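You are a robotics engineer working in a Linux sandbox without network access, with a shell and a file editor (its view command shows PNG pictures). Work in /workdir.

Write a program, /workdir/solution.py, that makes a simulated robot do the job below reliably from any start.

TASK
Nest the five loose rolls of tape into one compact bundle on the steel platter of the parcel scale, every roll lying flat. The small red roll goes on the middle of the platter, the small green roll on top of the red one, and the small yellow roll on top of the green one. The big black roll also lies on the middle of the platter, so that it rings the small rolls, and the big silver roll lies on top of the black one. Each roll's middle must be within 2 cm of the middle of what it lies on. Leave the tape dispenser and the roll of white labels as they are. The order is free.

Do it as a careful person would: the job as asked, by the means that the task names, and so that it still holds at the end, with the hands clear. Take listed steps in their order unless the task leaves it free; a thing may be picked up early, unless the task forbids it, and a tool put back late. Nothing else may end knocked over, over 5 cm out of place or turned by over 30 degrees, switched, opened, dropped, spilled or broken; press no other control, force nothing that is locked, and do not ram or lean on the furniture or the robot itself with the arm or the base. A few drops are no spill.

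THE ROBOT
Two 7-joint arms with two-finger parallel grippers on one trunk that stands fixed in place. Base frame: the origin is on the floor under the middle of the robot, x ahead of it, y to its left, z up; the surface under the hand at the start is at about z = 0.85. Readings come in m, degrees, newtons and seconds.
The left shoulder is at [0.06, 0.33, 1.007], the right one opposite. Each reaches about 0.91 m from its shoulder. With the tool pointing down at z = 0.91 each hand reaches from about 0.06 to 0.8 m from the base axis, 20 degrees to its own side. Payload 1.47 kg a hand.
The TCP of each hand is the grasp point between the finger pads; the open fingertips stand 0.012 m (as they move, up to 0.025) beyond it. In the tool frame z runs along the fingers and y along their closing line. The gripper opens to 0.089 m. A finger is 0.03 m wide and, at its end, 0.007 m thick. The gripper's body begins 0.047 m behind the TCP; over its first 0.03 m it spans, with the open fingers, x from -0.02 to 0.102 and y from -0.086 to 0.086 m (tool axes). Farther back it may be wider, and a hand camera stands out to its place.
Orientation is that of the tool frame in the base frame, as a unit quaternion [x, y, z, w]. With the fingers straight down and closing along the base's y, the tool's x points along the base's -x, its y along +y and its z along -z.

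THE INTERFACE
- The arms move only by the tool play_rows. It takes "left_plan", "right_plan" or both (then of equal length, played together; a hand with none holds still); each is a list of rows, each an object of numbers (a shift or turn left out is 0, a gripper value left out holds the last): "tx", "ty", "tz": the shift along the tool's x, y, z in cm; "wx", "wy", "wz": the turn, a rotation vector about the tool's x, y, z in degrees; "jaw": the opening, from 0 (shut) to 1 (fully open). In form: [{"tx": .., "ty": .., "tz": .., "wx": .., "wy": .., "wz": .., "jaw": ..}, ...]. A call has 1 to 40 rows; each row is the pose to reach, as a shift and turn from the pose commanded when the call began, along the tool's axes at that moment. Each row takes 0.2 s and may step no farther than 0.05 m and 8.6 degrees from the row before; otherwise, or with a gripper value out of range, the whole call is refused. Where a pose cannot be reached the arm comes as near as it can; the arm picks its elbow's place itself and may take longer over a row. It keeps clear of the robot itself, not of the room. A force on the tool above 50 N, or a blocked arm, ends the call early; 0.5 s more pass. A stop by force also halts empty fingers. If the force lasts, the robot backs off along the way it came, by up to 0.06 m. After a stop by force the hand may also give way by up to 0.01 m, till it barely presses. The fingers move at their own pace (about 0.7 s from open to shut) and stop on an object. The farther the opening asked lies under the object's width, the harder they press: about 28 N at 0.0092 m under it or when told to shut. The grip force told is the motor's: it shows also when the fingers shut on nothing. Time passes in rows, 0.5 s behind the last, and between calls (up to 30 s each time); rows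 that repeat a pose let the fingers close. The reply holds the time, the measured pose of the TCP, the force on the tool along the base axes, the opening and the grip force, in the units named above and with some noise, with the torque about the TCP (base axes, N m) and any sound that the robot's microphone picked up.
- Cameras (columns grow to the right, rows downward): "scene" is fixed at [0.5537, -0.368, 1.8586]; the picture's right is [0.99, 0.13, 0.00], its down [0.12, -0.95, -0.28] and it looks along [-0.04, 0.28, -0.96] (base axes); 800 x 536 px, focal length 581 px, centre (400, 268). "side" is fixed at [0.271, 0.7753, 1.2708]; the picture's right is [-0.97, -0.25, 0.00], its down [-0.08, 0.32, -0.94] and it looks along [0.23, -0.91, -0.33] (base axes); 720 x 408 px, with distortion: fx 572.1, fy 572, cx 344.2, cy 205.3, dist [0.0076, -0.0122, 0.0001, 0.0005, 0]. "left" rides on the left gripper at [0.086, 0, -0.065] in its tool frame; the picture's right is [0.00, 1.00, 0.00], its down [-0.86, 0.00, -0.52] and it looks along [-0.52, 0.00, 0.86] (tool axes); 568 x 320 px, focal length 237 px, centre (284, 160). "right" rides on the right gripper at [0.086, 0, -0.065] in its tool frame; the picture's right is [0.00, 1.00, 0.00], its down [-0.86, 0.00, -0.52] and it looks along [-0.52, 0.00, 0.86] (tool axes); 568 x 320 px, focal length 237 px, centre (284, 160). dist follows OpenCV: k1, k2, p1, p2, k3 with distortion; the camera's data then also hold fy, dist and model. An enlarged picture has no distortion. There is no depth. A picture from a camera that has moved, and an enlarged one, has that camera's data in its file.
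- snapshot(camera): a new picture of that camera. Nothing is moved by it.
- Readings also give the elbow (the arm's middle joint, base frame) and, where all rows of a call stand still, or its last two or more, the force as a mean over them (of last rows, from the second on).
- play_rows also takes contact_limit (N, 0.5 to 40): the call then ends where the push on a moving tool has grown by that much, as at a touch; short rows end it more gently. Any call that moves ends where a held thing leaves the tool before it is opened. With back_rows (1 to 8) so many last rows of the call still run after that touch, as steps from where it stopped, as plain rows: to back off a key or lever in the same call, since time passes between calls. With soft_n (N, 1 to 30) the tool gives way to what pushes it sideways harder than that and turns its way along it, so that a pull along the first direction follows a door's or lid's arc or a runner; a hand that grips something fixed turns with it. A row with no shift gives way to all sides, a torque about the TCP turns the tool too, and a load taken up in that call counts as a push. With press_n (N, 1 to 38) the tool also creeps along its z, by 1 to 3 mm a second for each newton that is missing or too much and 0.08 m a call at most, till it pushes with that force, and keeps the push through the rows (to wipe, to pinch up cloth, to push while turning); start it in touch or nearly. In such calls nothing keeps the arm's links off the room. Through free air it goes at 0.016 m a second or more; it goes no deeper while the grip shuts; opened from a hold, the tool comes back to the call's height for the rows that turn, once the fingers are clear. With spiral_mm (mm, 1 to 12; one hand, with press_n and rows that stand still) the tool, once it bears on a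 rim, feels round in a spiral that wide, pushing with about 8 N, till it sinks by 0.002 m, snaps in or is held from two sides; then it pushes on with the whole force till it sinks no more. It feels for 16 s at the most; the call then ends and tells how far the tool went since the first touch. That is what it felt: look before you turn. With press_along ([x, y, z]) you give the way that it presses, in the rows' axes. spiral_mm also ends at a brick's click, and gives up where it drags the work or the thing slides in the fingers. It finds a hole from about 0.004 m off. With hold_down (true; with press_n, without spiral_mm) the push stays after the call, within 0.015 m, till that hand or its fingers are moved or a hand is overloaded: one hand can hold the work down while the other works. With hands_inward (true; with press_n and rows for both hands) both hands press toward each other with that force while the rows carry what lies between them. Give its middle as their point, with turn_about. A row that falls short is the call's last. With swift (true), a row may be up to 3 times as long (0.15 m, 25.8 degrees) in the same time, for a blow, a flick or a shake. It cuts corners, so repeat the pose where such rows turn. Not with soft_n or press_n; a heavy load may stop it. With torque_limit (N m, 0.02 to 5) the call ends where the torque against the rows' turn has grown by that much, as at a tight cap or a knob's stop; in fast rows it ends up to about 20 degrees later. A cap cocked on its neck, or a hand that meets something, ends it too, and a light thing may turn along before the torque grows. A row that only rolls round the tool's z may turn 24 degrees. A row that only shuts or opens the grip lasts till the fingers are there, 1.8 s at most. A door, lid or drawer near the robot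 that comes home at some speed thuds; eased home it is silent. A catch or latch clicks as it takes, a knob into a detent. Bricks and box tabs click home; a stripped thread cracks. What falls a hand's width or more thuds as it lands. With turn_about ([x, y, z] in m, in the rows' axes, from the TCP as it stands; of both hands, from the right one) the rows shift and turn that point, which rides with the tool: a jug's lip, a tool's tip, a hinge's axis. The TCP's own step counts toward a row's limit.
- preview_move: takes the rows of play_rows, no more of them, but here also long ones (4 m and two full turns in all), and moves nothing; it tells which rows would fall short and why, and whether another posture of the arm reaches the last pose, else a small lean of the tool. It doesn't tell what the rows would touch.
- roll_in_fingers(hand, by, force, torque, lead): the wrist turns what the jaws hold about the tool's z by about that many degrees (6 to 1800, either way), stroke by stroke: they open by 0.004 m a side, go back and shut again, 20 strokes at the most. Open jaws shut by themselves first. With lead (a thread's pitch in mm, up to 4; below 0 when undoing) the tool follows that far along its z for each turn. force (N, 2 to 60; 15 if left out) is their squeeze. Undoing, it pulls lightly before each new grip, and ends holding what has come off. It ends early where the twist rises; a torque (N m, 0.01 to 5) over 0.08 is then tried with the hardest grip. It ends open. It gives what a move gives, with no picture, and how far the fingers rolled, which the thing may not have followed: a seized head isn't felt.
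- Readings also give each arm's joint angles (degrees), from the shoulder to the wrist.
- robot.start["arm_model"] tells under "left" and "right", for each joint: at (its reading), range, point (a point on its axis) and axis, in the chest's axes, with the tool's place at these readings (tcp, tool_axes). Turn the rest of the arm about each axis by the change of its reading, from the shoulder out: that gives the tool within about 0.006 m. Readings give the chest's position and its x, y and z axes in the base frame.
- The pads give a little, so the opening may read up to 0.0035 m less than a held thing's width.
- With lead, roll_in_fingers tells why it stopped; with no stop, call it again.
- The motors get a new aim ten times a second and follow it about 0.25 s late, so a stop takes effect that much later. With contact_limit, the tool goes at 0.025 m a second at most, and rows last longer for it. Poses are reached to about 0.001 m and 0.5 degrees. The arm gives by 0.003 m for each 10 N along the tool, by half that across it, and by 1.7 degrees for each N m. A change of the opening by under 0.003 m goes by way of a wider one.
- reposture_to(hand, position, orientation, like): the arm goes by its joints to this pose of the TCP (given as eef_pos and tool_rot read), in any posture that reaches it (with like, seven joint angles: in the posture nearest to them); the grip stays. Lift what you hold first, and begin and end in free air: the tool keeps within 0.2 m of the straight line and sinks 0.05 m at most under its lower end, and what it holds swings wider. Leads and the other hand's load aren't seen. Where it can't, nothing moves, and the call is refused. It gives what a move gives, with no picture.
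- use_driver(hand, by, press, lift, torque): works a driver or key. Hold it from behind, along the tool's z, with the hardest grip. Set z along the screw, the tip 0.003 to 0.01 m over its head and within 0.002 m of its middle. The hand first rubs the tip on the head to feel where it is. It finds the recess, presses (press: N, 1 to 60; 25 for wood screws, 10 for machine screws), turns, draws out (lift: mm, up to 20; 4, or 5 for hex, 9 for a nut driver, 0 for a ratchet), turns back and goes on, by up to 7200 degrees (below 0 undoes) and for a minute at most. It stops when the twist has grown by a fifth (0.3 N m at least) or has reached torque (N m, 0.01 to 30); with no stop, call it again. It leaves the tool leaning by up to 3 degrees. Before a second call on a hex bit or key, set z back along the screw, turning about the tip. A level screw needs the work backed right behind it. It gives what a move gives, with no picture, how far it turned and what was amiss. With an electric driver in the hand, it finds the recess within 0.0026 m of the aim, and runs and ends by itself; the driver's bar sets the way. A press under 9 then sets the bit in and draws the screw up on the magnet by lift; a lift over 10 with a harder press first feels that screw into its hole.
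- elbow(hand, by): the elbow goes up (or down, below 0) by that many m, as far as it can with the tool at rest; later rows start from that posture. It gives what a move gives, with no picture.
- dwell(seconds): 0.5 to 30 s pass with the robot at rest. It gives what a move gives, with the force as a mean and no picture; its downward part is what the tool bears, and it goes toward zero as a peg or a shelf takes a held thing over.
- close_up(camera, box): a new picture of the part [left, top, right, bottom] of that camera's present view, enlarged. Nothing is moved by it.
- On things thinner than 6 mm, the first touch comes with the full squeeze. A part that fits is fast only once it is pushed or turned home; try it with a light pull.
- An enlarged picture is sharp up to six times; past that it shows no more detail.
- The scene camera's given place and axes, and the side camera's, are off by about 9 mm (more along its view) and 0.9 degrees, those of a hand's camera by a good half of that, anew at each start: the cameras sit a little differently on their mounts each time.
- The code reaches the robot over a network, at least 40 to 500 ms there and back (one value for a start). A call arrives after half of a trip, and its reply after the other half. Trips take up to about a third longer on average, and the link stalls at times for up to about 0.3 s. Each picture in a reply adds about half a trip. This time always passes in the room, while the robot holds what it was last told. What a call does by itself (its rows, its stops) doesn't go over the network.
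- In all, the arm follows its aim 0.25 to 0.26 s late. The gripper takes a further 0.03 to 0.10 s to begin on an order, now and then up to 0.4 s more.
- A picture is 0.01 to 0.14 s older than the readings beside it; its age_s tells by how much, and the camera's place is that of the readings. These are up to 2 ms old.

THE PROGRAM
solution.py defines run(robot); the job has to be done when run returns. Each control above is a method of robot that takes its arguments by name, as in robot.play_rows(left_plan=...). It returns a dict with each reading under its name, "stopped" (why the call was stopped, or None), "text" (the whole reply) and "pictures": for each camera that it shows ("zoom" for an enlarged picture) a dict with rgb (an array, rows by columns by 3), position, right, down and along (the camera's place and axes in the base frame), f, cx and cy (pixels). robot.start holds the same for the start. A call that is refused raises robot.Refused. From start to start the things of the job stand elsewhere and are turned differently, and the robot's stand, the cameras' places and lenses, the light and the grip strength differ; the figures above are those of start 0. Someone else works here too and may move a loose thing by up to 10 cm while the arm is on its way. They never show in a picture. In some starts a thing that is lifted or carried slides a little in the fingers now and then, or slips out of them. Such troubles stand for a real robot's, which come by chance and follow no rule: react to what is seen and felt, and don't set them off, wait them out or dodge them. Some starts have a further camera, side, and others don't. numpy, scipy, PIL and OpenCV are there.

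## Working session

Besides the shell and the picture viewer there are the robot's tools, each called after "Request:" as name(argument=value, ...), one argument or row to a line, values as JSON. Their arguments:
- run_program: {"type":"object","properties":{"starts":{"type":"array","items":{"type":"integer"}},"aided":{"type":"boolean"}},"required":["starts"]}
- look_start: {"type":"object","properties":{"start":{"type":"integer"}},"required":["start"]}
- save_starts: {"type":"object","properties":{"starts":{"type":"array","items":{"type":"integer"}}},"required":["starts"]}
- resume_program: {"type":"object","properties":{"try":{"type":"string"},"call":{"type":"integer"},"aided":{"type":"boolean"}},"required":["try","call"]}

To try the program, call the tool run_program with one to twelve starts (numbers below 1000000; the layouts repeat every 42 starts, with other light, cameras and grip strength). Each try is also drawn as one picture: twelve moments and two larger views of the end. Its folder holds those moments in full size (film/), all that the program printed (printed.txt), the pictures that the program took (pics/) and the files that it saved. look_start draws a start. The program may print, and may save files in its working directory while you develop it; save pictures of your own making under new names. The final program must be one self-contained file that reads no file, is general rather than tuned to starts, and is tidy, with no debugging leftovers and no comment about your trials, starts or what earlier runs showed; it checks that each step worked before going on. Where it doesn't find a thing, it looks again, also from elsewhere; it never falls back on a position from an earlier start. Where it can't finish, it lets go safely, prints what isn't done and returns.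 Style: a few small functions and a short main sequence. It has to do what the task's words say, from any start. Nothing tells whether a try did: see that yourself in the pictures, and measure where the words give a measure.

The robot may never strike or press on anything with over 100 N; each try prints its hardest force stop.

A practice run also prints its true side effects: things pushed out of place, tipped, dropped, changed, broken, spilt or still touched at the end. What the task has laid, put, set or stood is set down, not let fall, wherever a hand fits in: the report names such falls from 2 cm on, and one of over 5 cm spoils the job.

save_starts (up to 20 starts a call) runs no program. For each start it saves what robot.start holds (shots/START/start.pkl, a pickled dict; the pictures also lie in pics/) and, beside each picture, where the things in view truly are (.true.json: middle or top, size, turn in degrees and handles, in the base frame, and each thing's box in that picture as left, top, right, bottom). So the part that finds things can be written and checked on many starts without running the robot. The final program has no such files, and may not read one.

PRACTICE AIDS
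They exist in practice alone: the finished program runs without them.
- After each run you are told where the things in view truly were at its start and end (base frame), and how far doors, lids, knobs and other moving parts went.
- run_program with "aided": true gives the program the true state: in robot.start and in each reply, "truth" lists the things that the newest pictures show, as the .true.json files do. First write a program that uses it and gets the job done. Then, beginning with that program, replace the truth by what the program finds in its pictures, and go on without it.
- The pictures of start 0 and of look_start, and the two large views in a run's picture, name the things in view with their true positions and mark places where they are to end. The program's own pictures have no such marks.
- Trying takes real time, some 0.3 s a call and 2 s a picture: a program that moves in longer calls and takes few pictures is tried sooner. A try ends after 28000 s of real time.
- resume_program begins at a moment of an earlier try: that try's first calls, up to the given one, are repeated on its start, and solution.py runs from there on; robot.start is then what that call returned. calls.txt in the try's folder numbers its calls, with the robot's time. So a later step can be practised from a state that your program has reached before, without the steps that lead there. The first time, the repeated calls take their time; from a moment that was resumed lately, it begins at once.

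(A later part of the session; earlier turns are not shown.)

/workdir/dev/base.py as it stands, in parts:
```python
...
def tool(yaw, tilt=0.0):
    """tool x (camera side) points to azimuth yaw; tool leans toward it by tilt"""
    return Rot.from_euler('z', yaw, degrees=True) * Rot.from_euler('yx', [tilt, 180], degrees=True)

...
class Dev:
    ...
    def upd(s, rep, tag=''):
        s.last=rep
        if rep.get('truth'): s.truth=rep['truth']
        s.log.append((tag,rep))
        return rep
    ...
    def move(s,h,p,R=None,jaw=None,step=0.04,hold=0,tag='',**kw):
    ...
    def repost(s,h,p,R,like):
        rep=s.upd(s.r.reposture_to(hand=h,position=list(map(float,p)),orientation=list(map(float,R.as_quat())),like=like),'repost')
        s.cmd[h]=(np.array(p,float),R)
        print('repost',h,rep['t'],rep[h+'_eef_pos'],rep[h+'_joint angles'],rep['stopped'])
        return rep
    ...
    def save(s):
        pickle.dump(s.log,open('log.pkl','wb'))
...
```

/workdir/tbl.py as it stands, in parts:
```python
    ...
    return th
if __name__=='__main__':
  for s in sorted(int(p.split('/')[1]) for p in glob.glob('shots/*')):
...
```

Request:
run_program(
  starts=[0],
  aided=true,
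)

```text
start 0: the program ran to its end; ended at 126 s after 98 calls; force stops 0; side effects: none; picture: runs/003_start0/film.png
truly, at the start (base frame, m): insulating tape middle [0.402, -0.256, 0.859], turned 118.0 degrees; parcel scale platter top [0.61, -0.27, 0.908], turned -90.0 degrees; insulating tape middle [0.578, -0.074, 0.859], turned -50.0 degrees; duct tape middle [0.877, -0.026, 0.874], turned 142.0 degrees; insulating tape middle [0.375, 0.035, 0.859], turned 48.0 degrees; duct tape middle [0.726, 0.259, 0.874], turned 130.0 degrees; parcel scale pan middle [0.61, -0.27, 0.904], slid to -0.0 (shut -0.002, open 0.012); tape dispenser middle [0.41, 0.4, 0.886], turned -80.0 degrees; parcel scale power switch middle [0.767, -0.2, 1.025], turned to 90.0 degrees (shut 0.0, open 90.0)
truly, at the end (base frame, m): insulating tape middle [0.61, -0.271, 0.917], turned 28.0 degrees; parcel scale platter top [0.61, -0.27, 0.908], turned -90.0 degrees; insulating tape middle [0.612, -0.27, 0.936], turned -50.0 degrees; duct tape middle [0.61, -0.27, 0.932], turned 50.0 degrees; insulating tape middle [0.613, -0.271, 0.955], turned -43.0 degrees; duct tape middle [0.726, 0.259, 0.874], turned 130.0 degrees; parcel scale pan middle [0.61, -0.27, 0.904], slid to 0.0002 (shut -0.002, open 0.012); parcel scale power switch middle [0.767, -0.2, 1.025], turned to 90.0 degrees (shut 0.0, open 90.0); parcel scale tare button middle [0.772, -0.345, 1.025], slid to -0.0 (shut 0.0, open 0.004); tape dispenser middle [0.41, 0.4, 0.886], turned -80.0 degrees
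truly, parts that move: parcel scale pan slides from -2 (shut) to 12 (open) mm: -0 at the start, -0 to 0.5 on the way, 0.2 at the end; parcel scale power switch turns from 0 (shut) to 90 (open) degrees: 90 at the start, 90 to 90 on the way, 90 at the end; parcel scale tare button slides from 0 (shut) to 4 (open) mm: -0 at the start, -0 to -0 on the way, -0 at the end; packing bench middle drawer slides from 0 (shut) to 382 (open) mm: 0 at the start, 0 to 0 on the way, 0 at the end
0.271, 0.917] 0 [0.908, 0.927]
     truth insulating tape [0.612, -0.27, 0.936] 0 [0.927, 0.946]
     truth duct tape [0.61, -0.27, 0.932] 0 [0.908, 0.956]
x right t 107.7 at [ 0.502  -0.1012  1.0803] err [ 2.  -1.2  0.3] 0.28 w 0.0359 ff 0.1 F [-0.6, -0.4, -0.8] T [0.04, -0.01, 0.0] J [26.6, 3.6, 0.8, 94.1, 0.0, 82.1, 27.3] 
above right t 109.5 at [0.3791 0.0315 0.9904] err [ 4.1 -3.5  0.4] 0.16 w 0.0792 ff 0.1 F [-0.3, 0.0, 0.8] T [0.01, 0.04, -0.01] J [36.9, 1.5, 11.8, 111.4, -0.3, 67.0, 48.8] 
above right t 111.0 at [0.3774 0.0331 0.9314] err [ 2.4 -1.9  1.4] 0.28 w 0.0792 ff 0.1 F [1.4, 0.3, 0.3] T [-0.01, 0.01, -0.01] J [36.9, 4.4, 12.2, 117.9, -1.0, 57.6, 49.5] 
down right t 113.8 at [0.376  0.0331 0.8812] err [ 1.  -1.9 -0.8] 0.26 w 0.0792 ff 0.1 F [1.4, 0.8, -0.1] T [0.0, 0.01, 0.01] J [37.0, 8.2, 12.2, 122.2, -2.2, 49.6, 50.5] 
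jaw right t 115.5 at [0.3759, 0.0332, 0.8812] w 0.0605 ff 27.5 F [0.2, -1.3, 0.4] 
lift right t 117.2 at [0.3785 0.0346 1.0196] err [ 3.5 -0.4 -0.4] 0.23 w 0.0605 ff 27.7 F [-0.1, -0.2, -0.4] T [0.02, 0.0, -0.03] J [36.2, 1.1, 12.8, 107.1, -0.2, 71.8, 49.0] 
carry right t 120.7 at [ 0.6112 -0.2732  1.0222] err [ 1.2 -3.2  2.2] 0.4 w 0.0605 ff 27.8 F [0.5, 0.0, -0.2] T [-0.02, -0.02, 0.02] J [13.5, 15.0, -9.0, 89.2, 2.5, 75.7, 94.0] 
     truth insulating tape [0.61, -0.271, 0.917] 0 [0.908, 0.927]
     truth insulating tape [0.612, -0.27, 0.936] 0 [0.927, 0.946]
     truth duct tape [0.61, -0.27, 0.932] 0 [0.908, 0.956]
     truth insulating tape [0.611, -0.272, 1.001] 0 [0.991, 1.011]
near right t 121.9 at [ 0.6117 -0.2745  0.9911] err [ 1.7 -4.5  1.1] 0.38 w 0.0605 ff 28.1 F [-0.8, -0.7, -0.3] T [-0.01, -0.01, -0.01] J [13.4, 15.6, -8.9, 93.5, 2.7, 70.9, 93.7] 
set right t 123.9 at [ 0.6127 -0.2726  0.9769] err [ 2.7 -2.6  3.9] 0.4 w 0.0605 ff 28.3 F [0.5, 0.3, 0.6] T [0.0, 0.02, 0.0] J [13.5, 16.1, -8.8, 95.2, 2.8, 68.6, 93.8] stopped in row 1 (right hand): the force on the tool changed by as much as was asked; the 
jaw right t 124.9 at [0.6127, -0.2724, 0.9754] w 0.0757 ff 0.0 F [0.1, 0.2, -0.5] 
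up right t 126.0 at [ 0.6092 -0.2693  1.0447] err [-0.8  0.7 -1.3] 0.0 w 0.0757 ff 0.0 F [-0.1, 0.0, -1.6] T [-0.04, 0.0, 0.0] J [13.7, 14.6, -8.8, 86.0, 2.4, 79.2, 94.5] 
     truth insulating tape [0.61, -0.271, 0.917] 0 [0.908, 0.927]
     truth insulating tape [0.612, -0.27, 0.936] 0 [0.927, 0.946]
     truth duct tape [0.61, -0.27, 0.932] 0 [0.908, 0.956]
     truth insulating tape [0.613, -0.271, 0.955] 0 [0.946, 0.965]
```

```bash
cd /workdir; R=$(ls -d runs/* | tail -1); cut -c1-230 $R/printed.txt | sed -e 's/ J \[[^]]*\]//'; ls $R/pics/*.png | wc -l
```

```text
repost left 3.5 [0.3498, 0.4504, 1.0997] [-8.8, -32.1, -9.6, 124.0, -5.1, 87.6, -16.8] None
repost right 7.2 [0.3997, -0.2498, 1.1002] [6.8, -24.7, 5.0, 118.9, 2.1, 85.7, 11.1] None
platter right t 9.5 at [ 0.5814 -0.2698  1.1286] err [ 1.4  0.2 -1.4] 0.11 w 0.0886 ff 0.1 F [-0.4, 0.8, -0.1] T [-0.01, -0.01, 0.01] 
platter right t 12.9 at [ 0.6094 -0.2705  1.1304] err [-0.6 -0.5  0.4] 0.08 w 0.0886 ff 0.1 F [-0.1, -0.1, 0.4] T [-0.03, -0.02, -0.02] 
platter right t 18.6 at [ 0.6105 -0.2693  1.13  ] err [0.5 0.7 0. ] 0.27 w 0.0886 ff 0.0 F [0.6, 0.2, 0.2] T [-0.01, -0.04, -0.01] 
above right t 21.8 at [ 0.3988 -0.2573  0.9883] err [-3.2 -1.3 -1.7] 0.4 w 0.0799 ff 0.0 F [0.4, -0.3, 0.3] T [0.04, 0.0, 0.0] 
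above right t 23.2 at [ 0.4012 -0.2568  0.9287] err [-0.8 -0.8 -1.3] 0.26 w 0.0799 ff 0.2 F [0.2, 0.4, -0.4] T [0.07, 0.01, 0.01] 
down right t 26.4 at [ 0.4023 -0.2544  0.8736] err [0.3 1.6 0.1] 0.26 w 0.0799 ff 0.1 F [0.2, -0.8, -0.3] T [0.01, -0.01, -0.02] 
jaw right t 27.9 at [0.4023, -0.2545, 0.8739] w 0.062 ff 28.0 F [0.1, -0.2, -0.3] 
lift right t 29.6 at [ 0.4016 -0.2547  1.0191] err [-0.4  1.3 -0.9] 0.26 w 0.062 ff 28.3 F [-0.2, -0.4, 0.0] T [0.0, 0.02, 0.0] 
carry right t 33.0 at [ 0.61   -0.2699  1.0201] err [0.  0.1 0.1] 0.18 w 0.062 ff 27.8 F [0.0, 0.2, -0.7] T [0.0, 0.0, 0.02] 
     truth insulating tape [0.61, -0.27, 1.001] 0 [0.992, 1.011]
near right t 34.4 at [ 0.6086 -0.2727  0.9451] err [-1.4 -2.7  1.6] 0.08 w 0.062 ff 28.0 F [-0.2, 0.2, -0.6] T [0.01, 0.03, -0.05] 
set right t 36.1 at [ 0.6096 -0.2712  0.9361] err [-0.4 -1.2  9.6] 0.23 w 0.062 ff 28.3 F [0.1, 0.3, 0.5] T [0.01, -0.06, 0.02] stopped in row 1 (right hand): the force on the tool chan
jaw right t 37.2 at [0.6091, -0.2714, 0.9355] w 0.0761 ff 0.1 F [0.4, -0.2, 0.3] 
up right t 38.2 at [ 0.6099 -0.2697  1.0041] err [-0.1  0.3 -3.9] 0.0 w 0.0761 ff 0.0 F [0.3, 0.3, -0.9] T [0.02, 0.02, -0.03] 
     truth insulating tape [0.61, -0.271, 0.917] 0 [0.908, 0.927]
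x right t 40.3 at [ 0.5813 -0.0733  1.0494] err [ 3.3  0.7 -0.6] 0.27 w 0.0761 ff 0.0 F [0.1, -0.8, 0.2] T [0.03, 0.01, 0.04] 
above right t 41.4 at [ 0.5781 -0.071   0.9918] err [0.1 3.  1.8] 0.18 w 0.0802 ff 0.0 F [-1.1, -0.8, 0.6] T [-0.01, -0.01, 0.03] 
above right t 42.8 at [ 0.5772 -0.0725  0.9279] err [-0.8  1.5 -2.1] 0.18 w 0.0802 ff 0.1 F [0.9, -0.2, 0.2] T [0.03, 0.01, 0.0] 
down right t 46.0 at [ 0.5782 -0.0731  0.8703] err [ 0.2  0.9 -3.2] 0.18 w 0.0802 ff 0.1 F [0.5, 0.2, 0.2] T [0.03, -0.01, 0.0] 
jaw right t 47.5 at [0.5781, -0.0731, 0.8709] w 0.0606 ff 27.8 F [-0.6, -0.5, 2.9] 
lift right t 50.0 at [ 0.58   -0.0708  1.0191] err [ 2.   3.2 -0.9] 0.0 w 0.0606 ff 27.8 F [0.2, 0.7, -0.1] T [-0.01, 0.0, 0.01] 
carry right t 52.0 at [ 0.6096 -0.269   1.0181] err [-0.4  1.  -1.9] 0.0 w 0.0606 ff 27.6 F [0.3, -0.6, -0.3] T [-0.01, -0.01, -0.03] 
     truth insulating tape [0.61, -0.271, 0.917] 0 [0.908, 0.927]
     truth insulating tape [0.61, -0.269, 1.006] 0 [0.997, 1.016]
near right t 53.3 at [ 0.6119 -0.2688  0.9626] err [1.9 1.2 0.1] 0.11 w 0.0606 ff 27.4 F [-0.6, 0.1, 0.2] T [0.03, -0.02, 0.0] 
set right t 55.2 at [ 0.612  -0.2699  0.948 ] err [2.  0.1 2.5] 0.0 w 0.0606 ff 27.4 F [0.3, -0.7, 1.1] T [-0.02, 0.04, 0.0] stopped in row 1 (right hand): the force on the tool changed 
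jaw right t 57.0 at [0.612, -0.2699, 0.948] w 0.076 ff 0.0 F [-0.3, 0.7, 0.1] 
up right t 58.0 at [ 0.6071 -0.2721  1.0236] err [-2.9 -2.1 -3.4] 0.0 w 0.076 ff 0.1 F [0.3, -0.6, -0.9] T [-0.01, 0.0, -0.03] 
     truth insulating tape [0.61, -0.271, 0.917] 0 [0.908, 0.927]
     truth insulating tape [0.612, -0.27, 0.936] 0 [0.927, 0.946]
x right t 61.7 at [ 0.5505 -0.0992  1.0486] err [ 0.5  0.8 -1.4] 0.24 w 0.076 ff 0.0 F [0.5, 0.3, 1.1] T [0.05, 0.05, 0.02] 
far pose [0.85168158 0.01117944 0.90556036]
farlook right t 64.3 at [0.8194 0.002  1.0206] err [-2.3  0.8 -5. ] 0.31 w 0.0492 ff 0.1 F [1.1, 0.1, 0.7] T [0.0, 0.0, 0.01] 
farabove right t 65.8 at [0.8472 0.0141 0.9515] err [-4.5  2.9 -4.1] 0.31 w 0.0492 ff 0.0 F [-0.1, -0.5, 0.7] T [0.01, 0.01, -0.01] 
fardown right t 68.6 at [0.8495 0.0111 0.9029] err [-2.2 -0.1 -2.7] 0.31 w 0.0489 ff 0.1 F [0.0, -0.1, -0.1] T [0.01, 0.02, -0.02] 
jaw right t 70.1 at [0.8495, 0.0106, 0.9043] w 0.0243 ff 27.8 F [0.4, -0.9, 1.6] 
     truth duct tape [0.873, -0.028, 0.874] 0 [0.85, 0.898]
lift right t 72.1 at [0.8503 0.012  0.942 ] err [-1.4  0.8 -3.6] 0.36 w 0.0243 ff 28.1 F [0.2, 0.3, -2.2] T [0.08, 0.03, 0.0] 
     truth duct tape [0.873, -0.027, 0.912] 0 [0.888, 0.936]
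back right t 74.3 at [0.7519 0.0583 0.9876] err [ 0.2 -2.9  2. ] 0.36 w 0.023 ff 28.1 F [0.1, -0.1, -2.6] T [0.13, 0.05, -0.03] 
back right t 77.2 at [0.565  0.0622 0.9849] err [-3.6 -0.  -0.7] 0.5 w 0.023 ff 27.8 F [0.2, 0.3, -3.3] T [0.1, 0.07, -0.01] 
     truth duct tape [0.597, 0.029, 0.952] 2 [0.926, 0.979]
near right t 78.4 at [0.5647 0.0636 0.9232] err [-3.9  1.4 -2.4] 0.26 w 0.023 ff 27.7 F [-0.8, 0.4, -2.1] T [0.05, 0.05, -0.05] 
set right t 80.3 at [0.566  0.0634 0.9072] err [-2.6  1.2  6.6] 0.39 w 0.023 ff 27.7 F [-0.1, -0.3, -0.3] T [0.02, 0.11, 0.01] stopped in row 1 (right hand): the force on the tool c
jaw right t 81.3 at [0.5664, 0.0629, 0.9077] w 0.0447 ff 0.1 F [0.6, 0.3, 0.4] 
up right t 82.6 at [0.5695 0.0592 1.0248] err [ 0.9 -3.  -0.8] 0.22 w 0.0447 ff 0.2 F [1.0, -0.6, -0.6] T [0.03, 0.02, 0.04] 
     truth duct tape [0.596, 0.029, 0.874] 0 [0.85, 0.898]
above right t 85.0 at [ 0.6241 -0.0092  0.9952] err [ 1.6 -0.3  1.2] 0.31 w 0.0447 ff 0.1 F [0.7, -0.4, 0.0] T [-0.02, -0.01, -0.02] 
down right t 89.1 at [ 0.6262 -0.009   0.9148] err [ 3.7 -0.1  0.8] 0.36 w 0.0447 ff 0.0 F [0.1, 0.2, -0.4] T [0.0, 0.0, -0.02] 
jaw right t 90.7 at [0.626, -0.0088, 0.9149] w 0.0211 ff 28.0 F [1.4, 0.8, 0.3] 
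     truth duct tape [0.599, 0.029, 0.874] 0 [0.85, 0.898]
lift right t 92.6 at [ 0.625  -0.0098  0.9451] err [ 2.5 -0.9  1.1] 0.31 w 0.0211 ff 28.4 F [-0.7, 0.4, -2.2] T [-0.12, -0.06, 0.03] 
     truth duct tape [0.598, 0.027, 0.904] 0 [0.88, 0.929]
lift right t 94.7 at [ 0.6234 -0.0107  1.0356] err [ 0.9 -1.8  1.6] 0.38 w 0.0211 ff 28.2 F [0.1, -0.2, -1.6] T [-0.1, -0.06, -0.02] 
     truth duct tape [0.597, 0.027, 0.994] 0 [0.97, 1.019]
carry right t 98.6 at [ 0.5701 -0.2944  1.0332] err [ 0.1 -1.3 -0.8] 0.47 w 0.0211 ff 27.8 F [-0.3, 0.3, -2.9] T [-0.03, 0.14, 0.0] 
     truth insulating tape [0.61, -0.271, 0.917] 0 [0.908, 0.927]
     truth insulating tape [0.612, -0.27, 0.936] 0 [0.927, 0.946]
     truth duct tape [0.61, -0.27, 0.992] 1 [0.968, 1.017]
set right t 102.3 at [ 0.5707 -0.2935  0.9723] err [ 0.7 -0.4  3.3] 0.5 w 0.0211 ff 28.0 F [0.5, 0.2, 4.1] T [-0.09, 0.16, -0.05] 
     truth insulating tape [0.61, -0.271, 0.917] 0 [0.908, 0.927]
     truth insulating tape [0.612, -0.27, 0.936] 0 [0.927, 0.946]
     truth duct tape [0.61, -0.27, 0.932] 0 [0.907, 0.956]
jaw right t 104.0 at [0.5706, -0.2936, 0.9725] w 0.0359 ff 0.0 F [0.0, 0.5, -0.3] 
up right t 105.2 at [ 0.5719 -0.2942  1.05  ] err [ 1.9 -1.1 -2. ] 0.26 w 0.0359 ff 0.1 F [0.5, -0.1, -0.4] T [-0.05, 0.05, -0.01] 
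     truth insulating tape [0.61, -0.271, 0.917] 0 [0.908, 0.927]
     truth insulating tape [0.612, -0.27, 0.936] 0 [0.927, 0.946]
     truth duct tape [0.61, -0.27, 0.932] 0 [0.908, 0.956]
x right t 107.7 at [ 0.502  -0.1012  1.0803] err [ 2.  -1.2  0.3] 0.28 w 0.0359 ff 0.1 F [-0.6, -0.4, -0.8] T [0.04, -0.01, 0.0] 
above right t 109.5 at [0.3791 0.0315 0.9904] err [ 4.1 -3.5  0.4] 0.16 w 0.0792 ff 0.1 F [-0.3, 0.0, 0.8] T [0.01, 0.04, -0.01] 
above right t 111.0 at [0.3774 0.0331 0.9314] err [ 2.4 -1.9  1.4] 0.28 w 0.0792 ff 0.1 F [1.4, 0.3, 0.3] T [-0.01, 0.01, -0.01] 
down right t 113.8 at [0.376  0.0331 0.8812] err [ 1.  -1.9 -0.8] 0.26 w 0.0792 ff 0.1 F [1.4, 0.8, -0.1] T [0.0, 0.01, 0.01] 
jaw right t 115.5 at [0.3759, 0.0332, 0.8812] w 0.0605 ff 27.5 F [0.2, -1.3, 0.4] 
lift right t 117.2 at [0.3785 0.0346 1.0196] err [ 3.5 -0.4 -0.4] 0.23 w 0.0605 ff 27.7 F [-0.1, -0.2, -0.4] T [0.02, 0.0, -0.03] 
carry right t 120.7 at [ 0.6112 -0.2732  1.0222] err [ 1.2 -3.2  2.2] 0.4 w 0.0605 ff 27.8 F [0.5, 0.0, -0.2] T [-0.02, -0.02, 0.02] 
     truth insulating tape [0.61, -0.271, 0.917] 0 [0.908, 0.927]
     truth insulating tape [0.612, -0.27, 0.936] 0 [0.927, 0.946]
     truth duct tape [0.61, -0.27, 0.932] 0 [0.908, 0.956]
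     truth insulating tape [0.611, -0.272, 1.001] 0 [0.991, 1.011]
near right t 121.9 at [ 0.6117 -0.2745  0.9911] err [ 1.7 -4.5  1.1] 0.38 w 0.0605 ff 28.1 F [-0.8, -0.7, -0.3] T [-0.01, -0.01, -0.01] 
set right t 123.9 at [ 0.6127 -0.2726  0.9769] err [ 2.7 -2.6  3.9] 0.4 w 0.0605 ff 28.3 F [0.5, 0.3, 0.6] T [0.0, 0.02, 0.0] stopped in row 1 (right hand): the force on the tool changed
jaw right t 124.9 at [0.6127, -0.2724, 0.9754] w 0.0757 ff 0.0 F [0.1, 0.2, -0.5] 
up right t 126.0 at [ 0.6092 -0.2693  1.0447] err [-0.8  0.7 -1.3] 0.0 w 0.0757 ff 0.0 F [-0.1, 0.0, -1.6] T [-0.04, 0.0, 0.0] 
     truth insulating tape [0.61, -0.271, 0.917] 0 [0.908, 0.927]
     truth insulating tape [0.612, -0.27, 0.936] 0 [0.927, 0.946]
     truth duct tape [0.61, -0.27, 0.932] 0 [0.908, 0.956]
     truth insulating tape [0.613, -0.271, 0.955] 0 [0.946, 0.965]
44
```

```bash
cd /workdir; cat > dev/mont.py <<'E'
import sys,cv2,glob,os,numpy as np
def mont(files,out,cols=3,w=568):
    ims=[]
    for f in files:
        i=cv2.imread(f) if isinstance(f,str) else f
        h=int(w*320/568)
        s=min(w/i.shape[1],h/i.shape[0]); i=cv2.resize(i,None,fx=s,fy=s,interpolation=cv2.INTER_AREA)
        c=np.zeros((h,w,3),np.uint8); c[:min(h,i.shape[0]),:min(w,i.shape[1])]=i[:h,:w]
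        if isinstance(f,str): cv2.putText(c,os.path.basename(f)[:-4],(3,14),0,0.5,(255,0,255),1)
        ims.append(c)
    while len(ims)%cols: ims.append(np.zeros_like(ims[0]))
    cv2.imwrite(out,np.vstack([np.hstack(ims[k:k+cols]) for k in range(0,len(ims),cols)]))
if __name__=='__main__':
    mont(sys.argv[2:],sys.argv[1])
E
F=($(ls runs/003_start0/pics/*_right.png)); echo ${#F[@]}; python3 dev/mont.py pics/a.png ${F[@]:1:15}; python3 dev/mont.py pics/b.png ${F[@]:16:21}; ls runs/003_start0/pics/*zoom.png
```

```text
37
runs/003_start0/pics/064_zoom.png
runs/003_start0/pics/083_zoom.png
runs/003_start0/pics/091_zoom.png
```

View /workdir/pics/a.png

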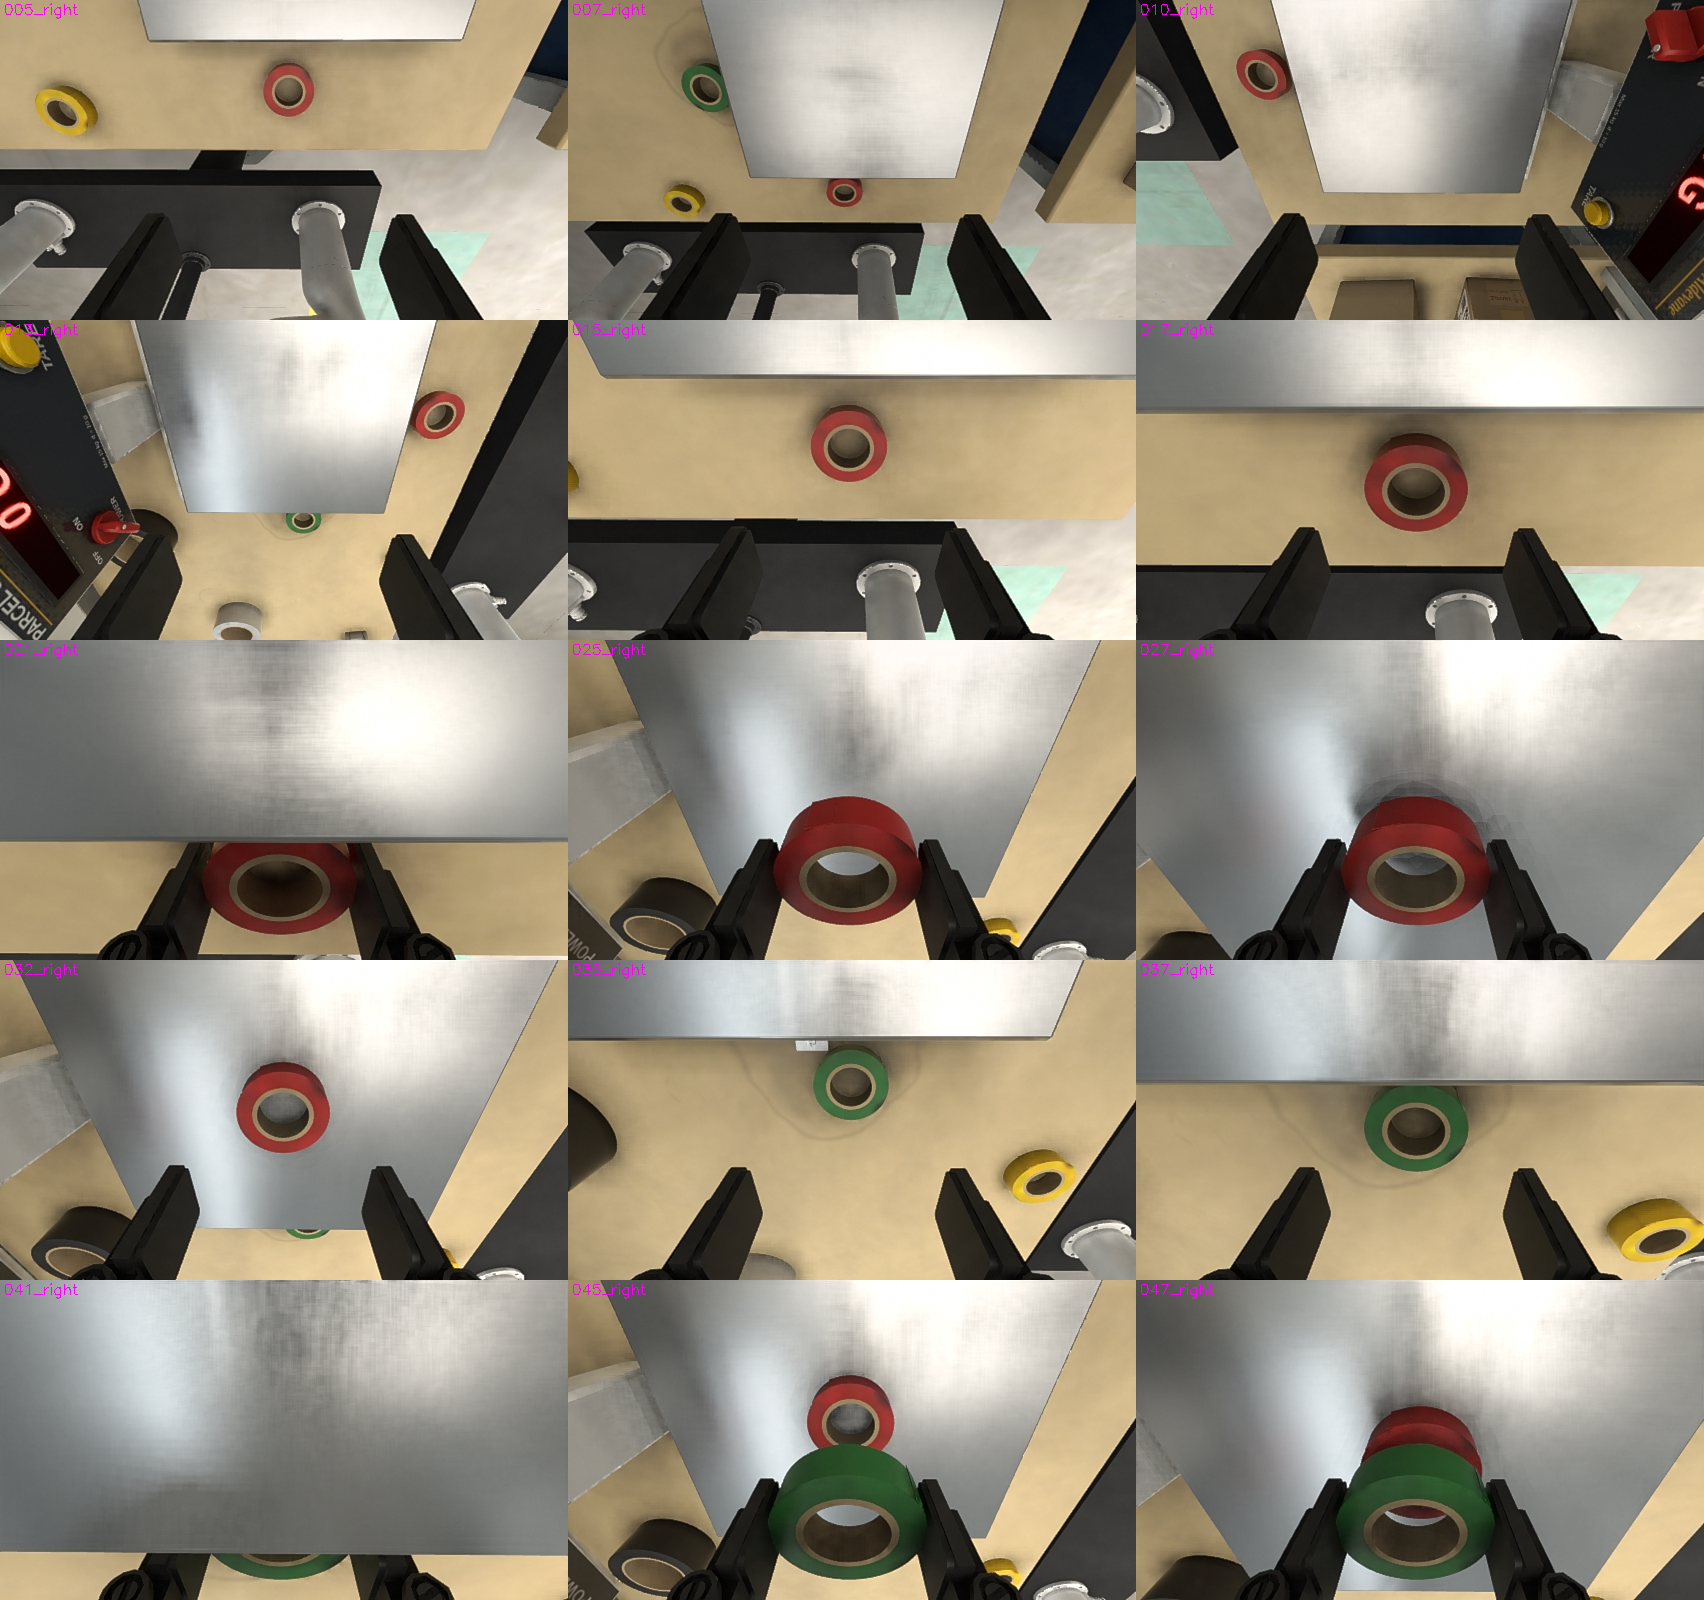

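View /workdir/pics/b.png

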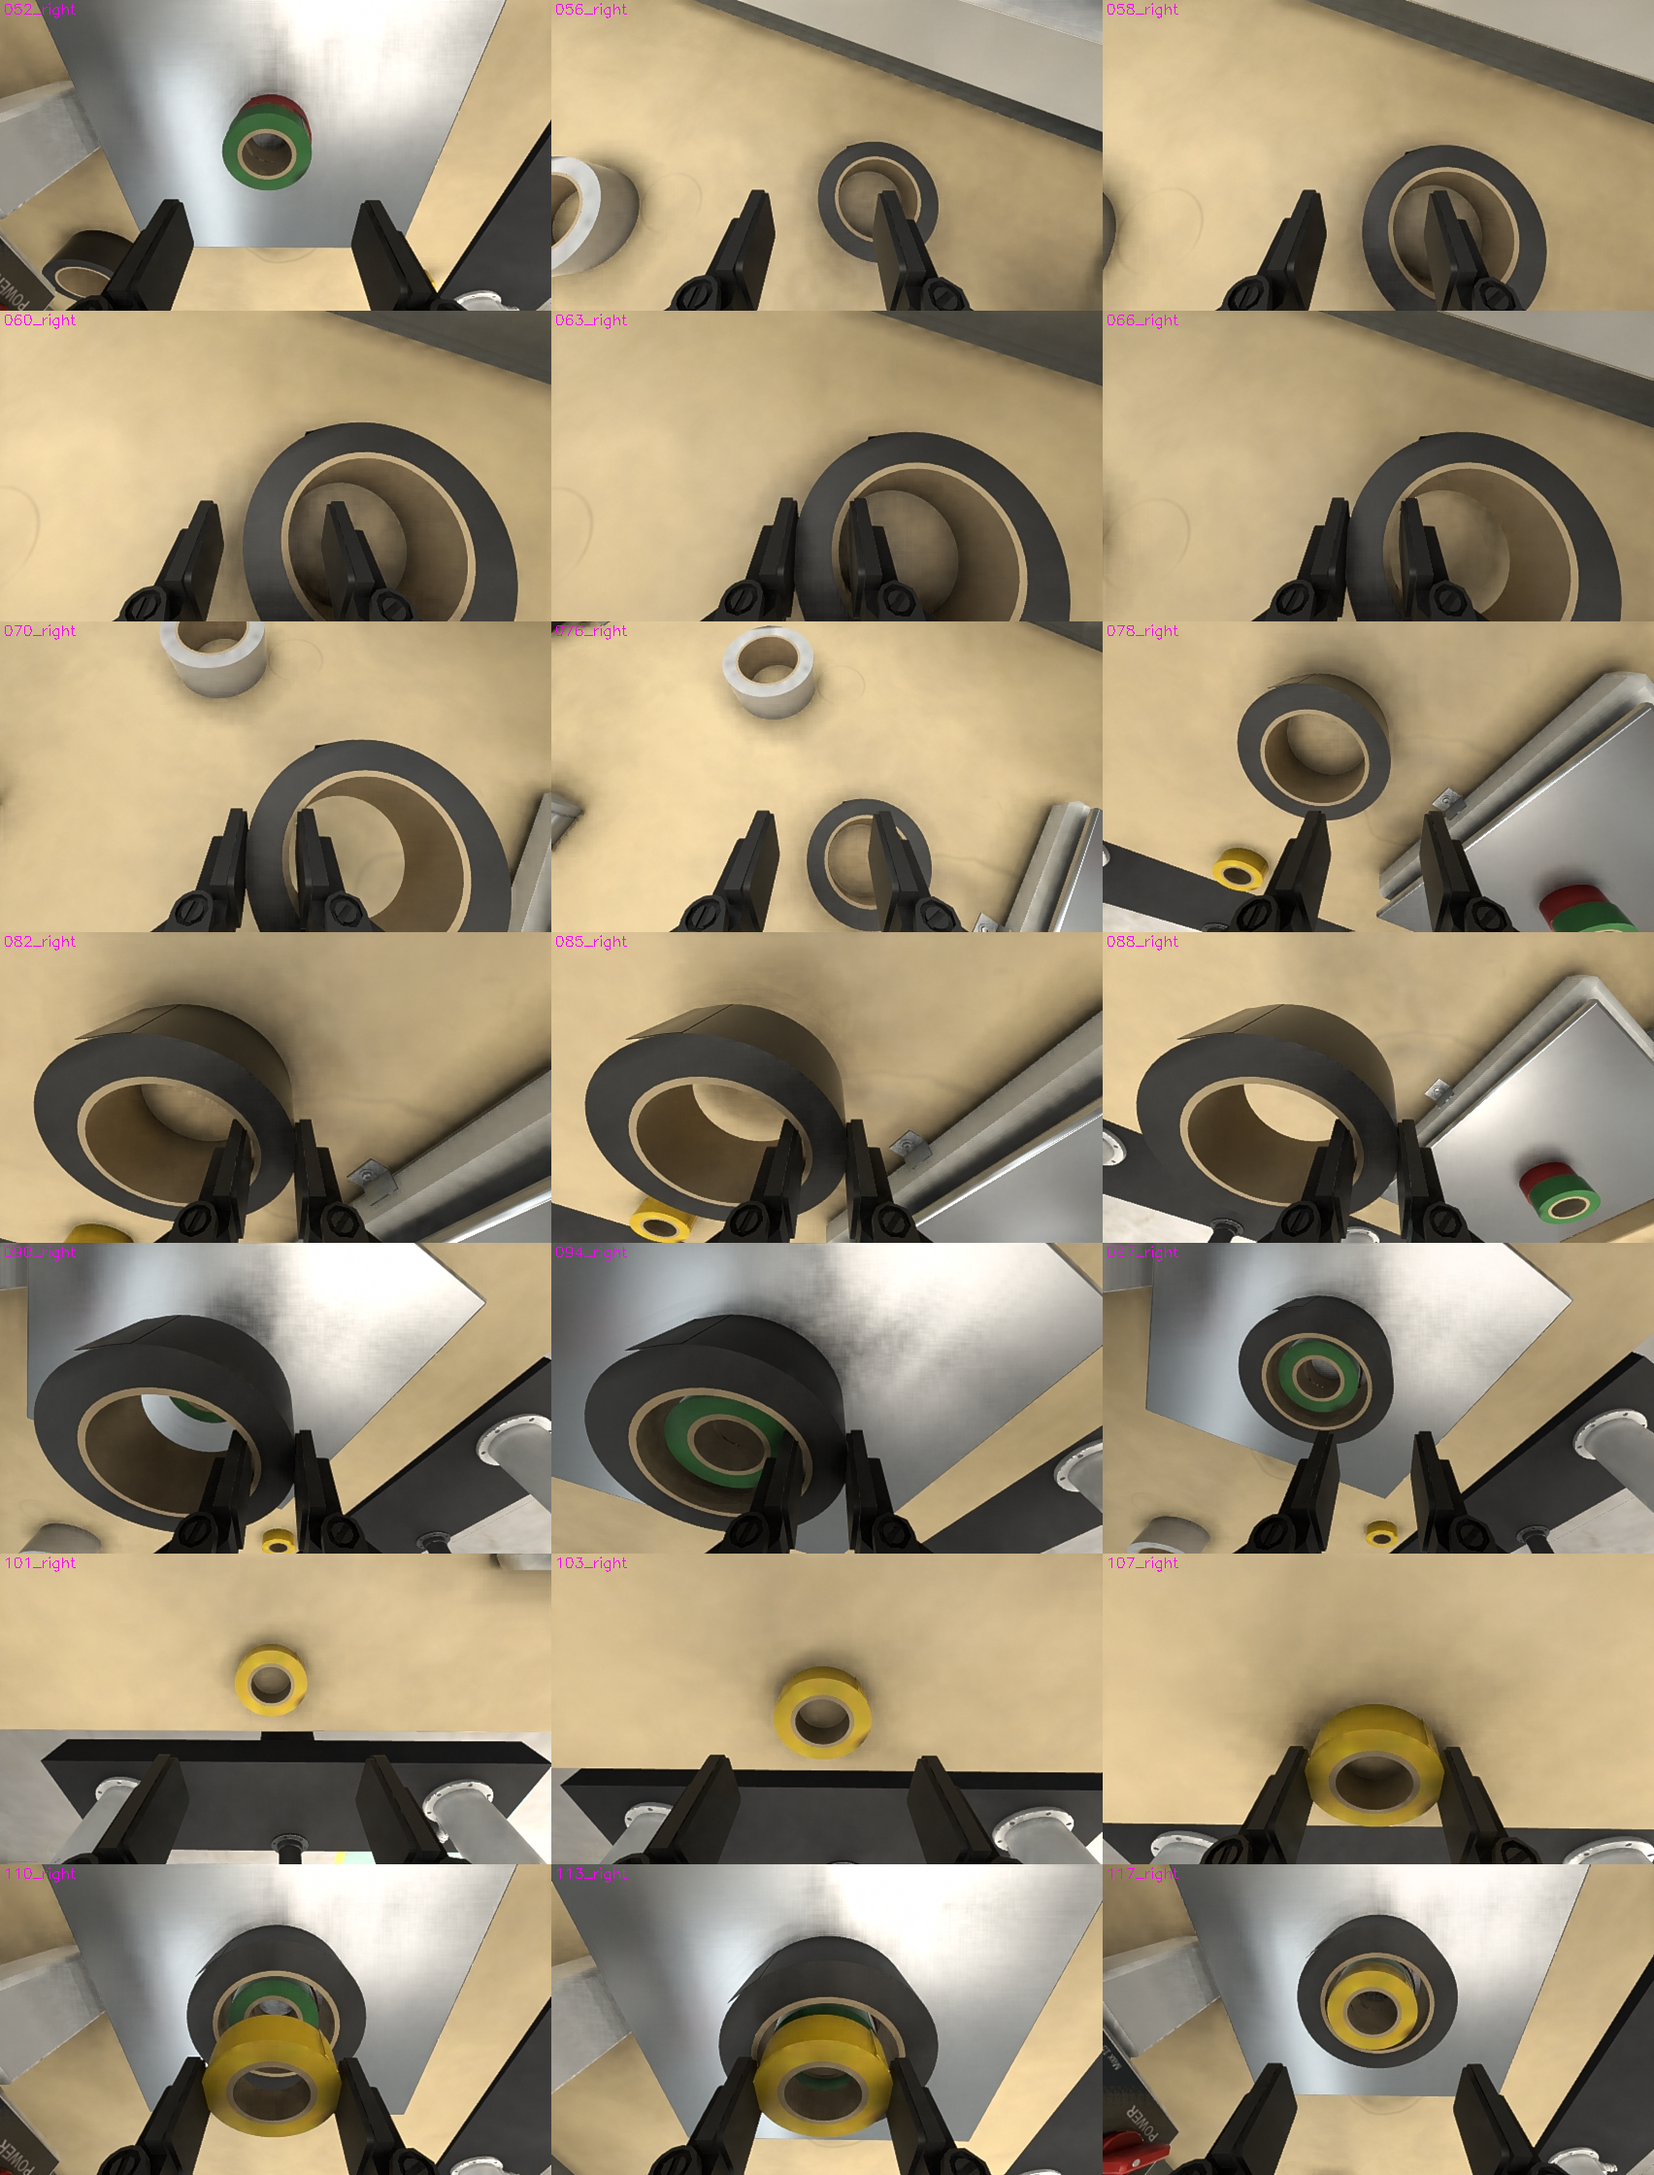

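```bash
cd /workdir; python3 -c "
import sys; sys.path.insert(0,'dev')
import cv2,numpy as np
ims=[cv2.imread(f'runs/003_start0/pics/{n}_zoom.png') for n in ('064','083','091')]
print([i.shape for i in ims])
ims=[cv2.resize(i,(int(i.shape[1]*480/i.shape[0]),480)) for i in ims]
cv2.imwrite('pics/a.png',np.hstack(ims))
"; cat runs/003_start0/pics/064_zoom.json; ls runs/003_start0/film
```

```text
[(411, 720, 3), (411, 720, 3), (411, 720, 3)]
{"position": [0.271, 0.7753, 1.2708], "right": [-0.9694, -0.2455, 0.0], "down": [-0.082, 0.324, -0.9425], "along": [0.2314, -0.9137, -0.3342], "f": 1385.0, "cx": 805.6, "cy": 206.3, "age_s": 0.073}00_0s.png
01_7s.png
02_19s.png
03_33s.png
04_46s.png
05_58s.png
06_64s.png
07_77s.png
08_89s.png
09_102s.png
10_116s.png
11_126s.png
```

View /workdir/pics/a.png

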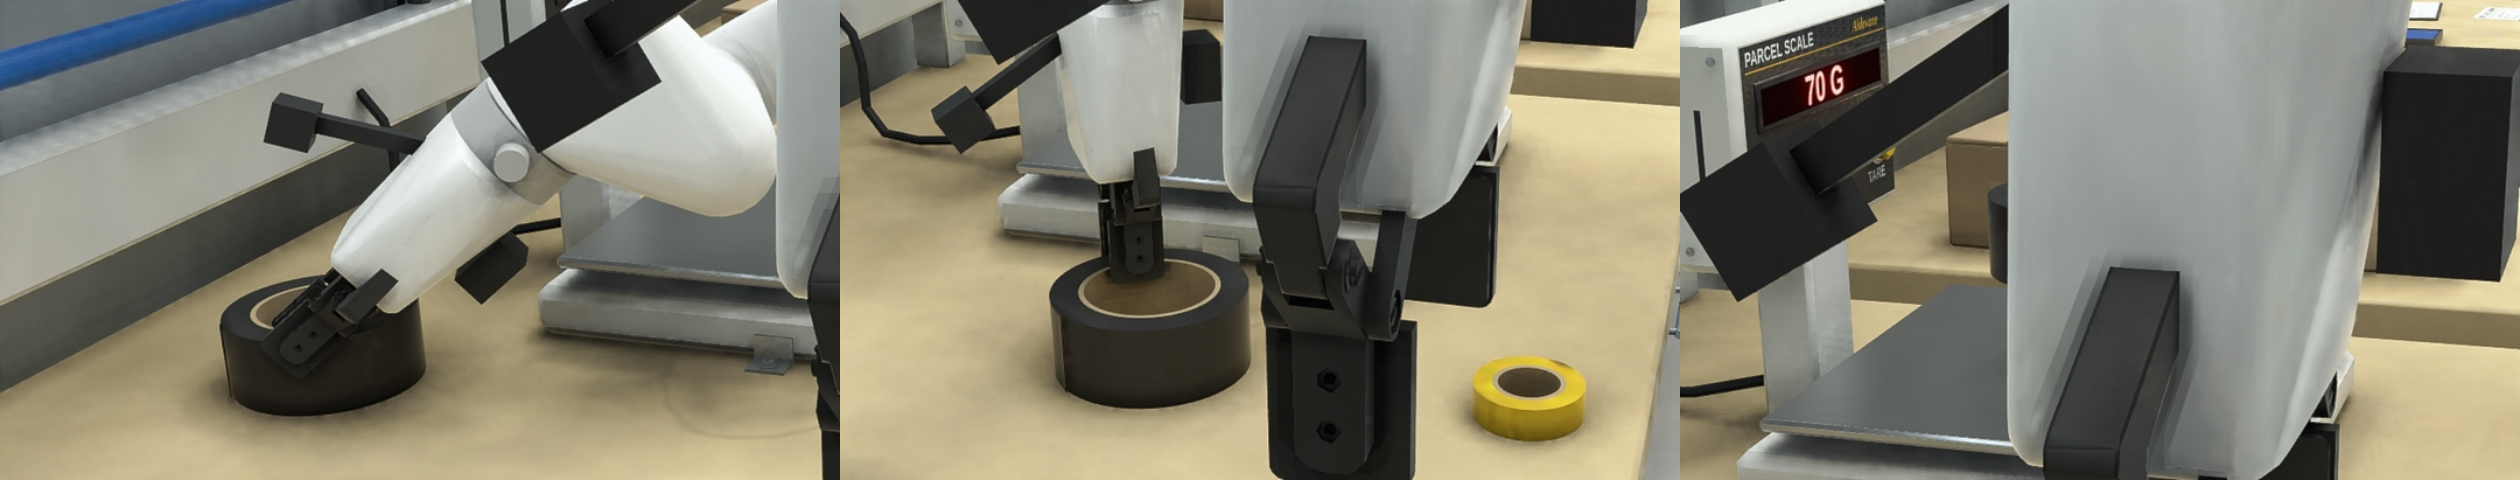

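```bash
cd /workdir; cat > dev/e3.py <<'E'
def run(robot):
    D=Dev(robot); A=np.array
    def show(rep,p): print('   t',rep['t'],np.round((A(rep['right_eef_pos'])-p)*1000,1))
    try:
        D.repost('left',[0.15,0.65,1.3],tool(60),[0,0,0,90,0,90,0])
        D.repost('right',[0.40,-0.25,1.1],tool(0),[0,0,0,90,0,90,0])
        p=A([0.42,0.16,1.02])
        for yaw,jaw in ((14,1.0),(104,1.0),(104,0.25)):
            D.move('right',p,tool(yaw),jaw=jaw,hold=3,tag='pose')
            r=robot.close_up(camera='side',box=[150,0,560,330]); r['state']=D.last; D.log.append(('zoom',r))
        p=A([0.61,-0.27,1.05])
        D.move('right',p,tool(-60),tag='go')
        for k in range(4): show(D.upd(robot.dwell(seconds=1)),p)
        for k in range(3): show(D.upd(robot.play_rows(right_plan=[{}])),p)
        for rep in range(2):
            for z in (1.04,1.03,1.02,1.01,1.0,0.99):
                D.move('right',[0.61,-0.27,z],tag='step',**({'contact_limit':5} if rep else {}))
            D.move('right',p,tag='up')
        for q in ([0.55,-0.2,1.0],[0.66,-0.25,1.0],[0.5,0.0,0.98]):
            q=A(q); D.move('right',q,tag='go')
            for k in range(3):
                e=q-A(D.last['right_eef_pos'])
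                D.move('right',D.cmd['right'][0]+e,tag='fix'); show(D.last,q)
            D.move('right',D.cmd['right'][0]+[0,0,-0.04],tag='down',contact_limit=5); show(D.last,q+[0,0,-0.04])
    finally:
        D.save()
E
cat dev/base.py dev/e3.py > solution.py
```

```text
(no output)
```

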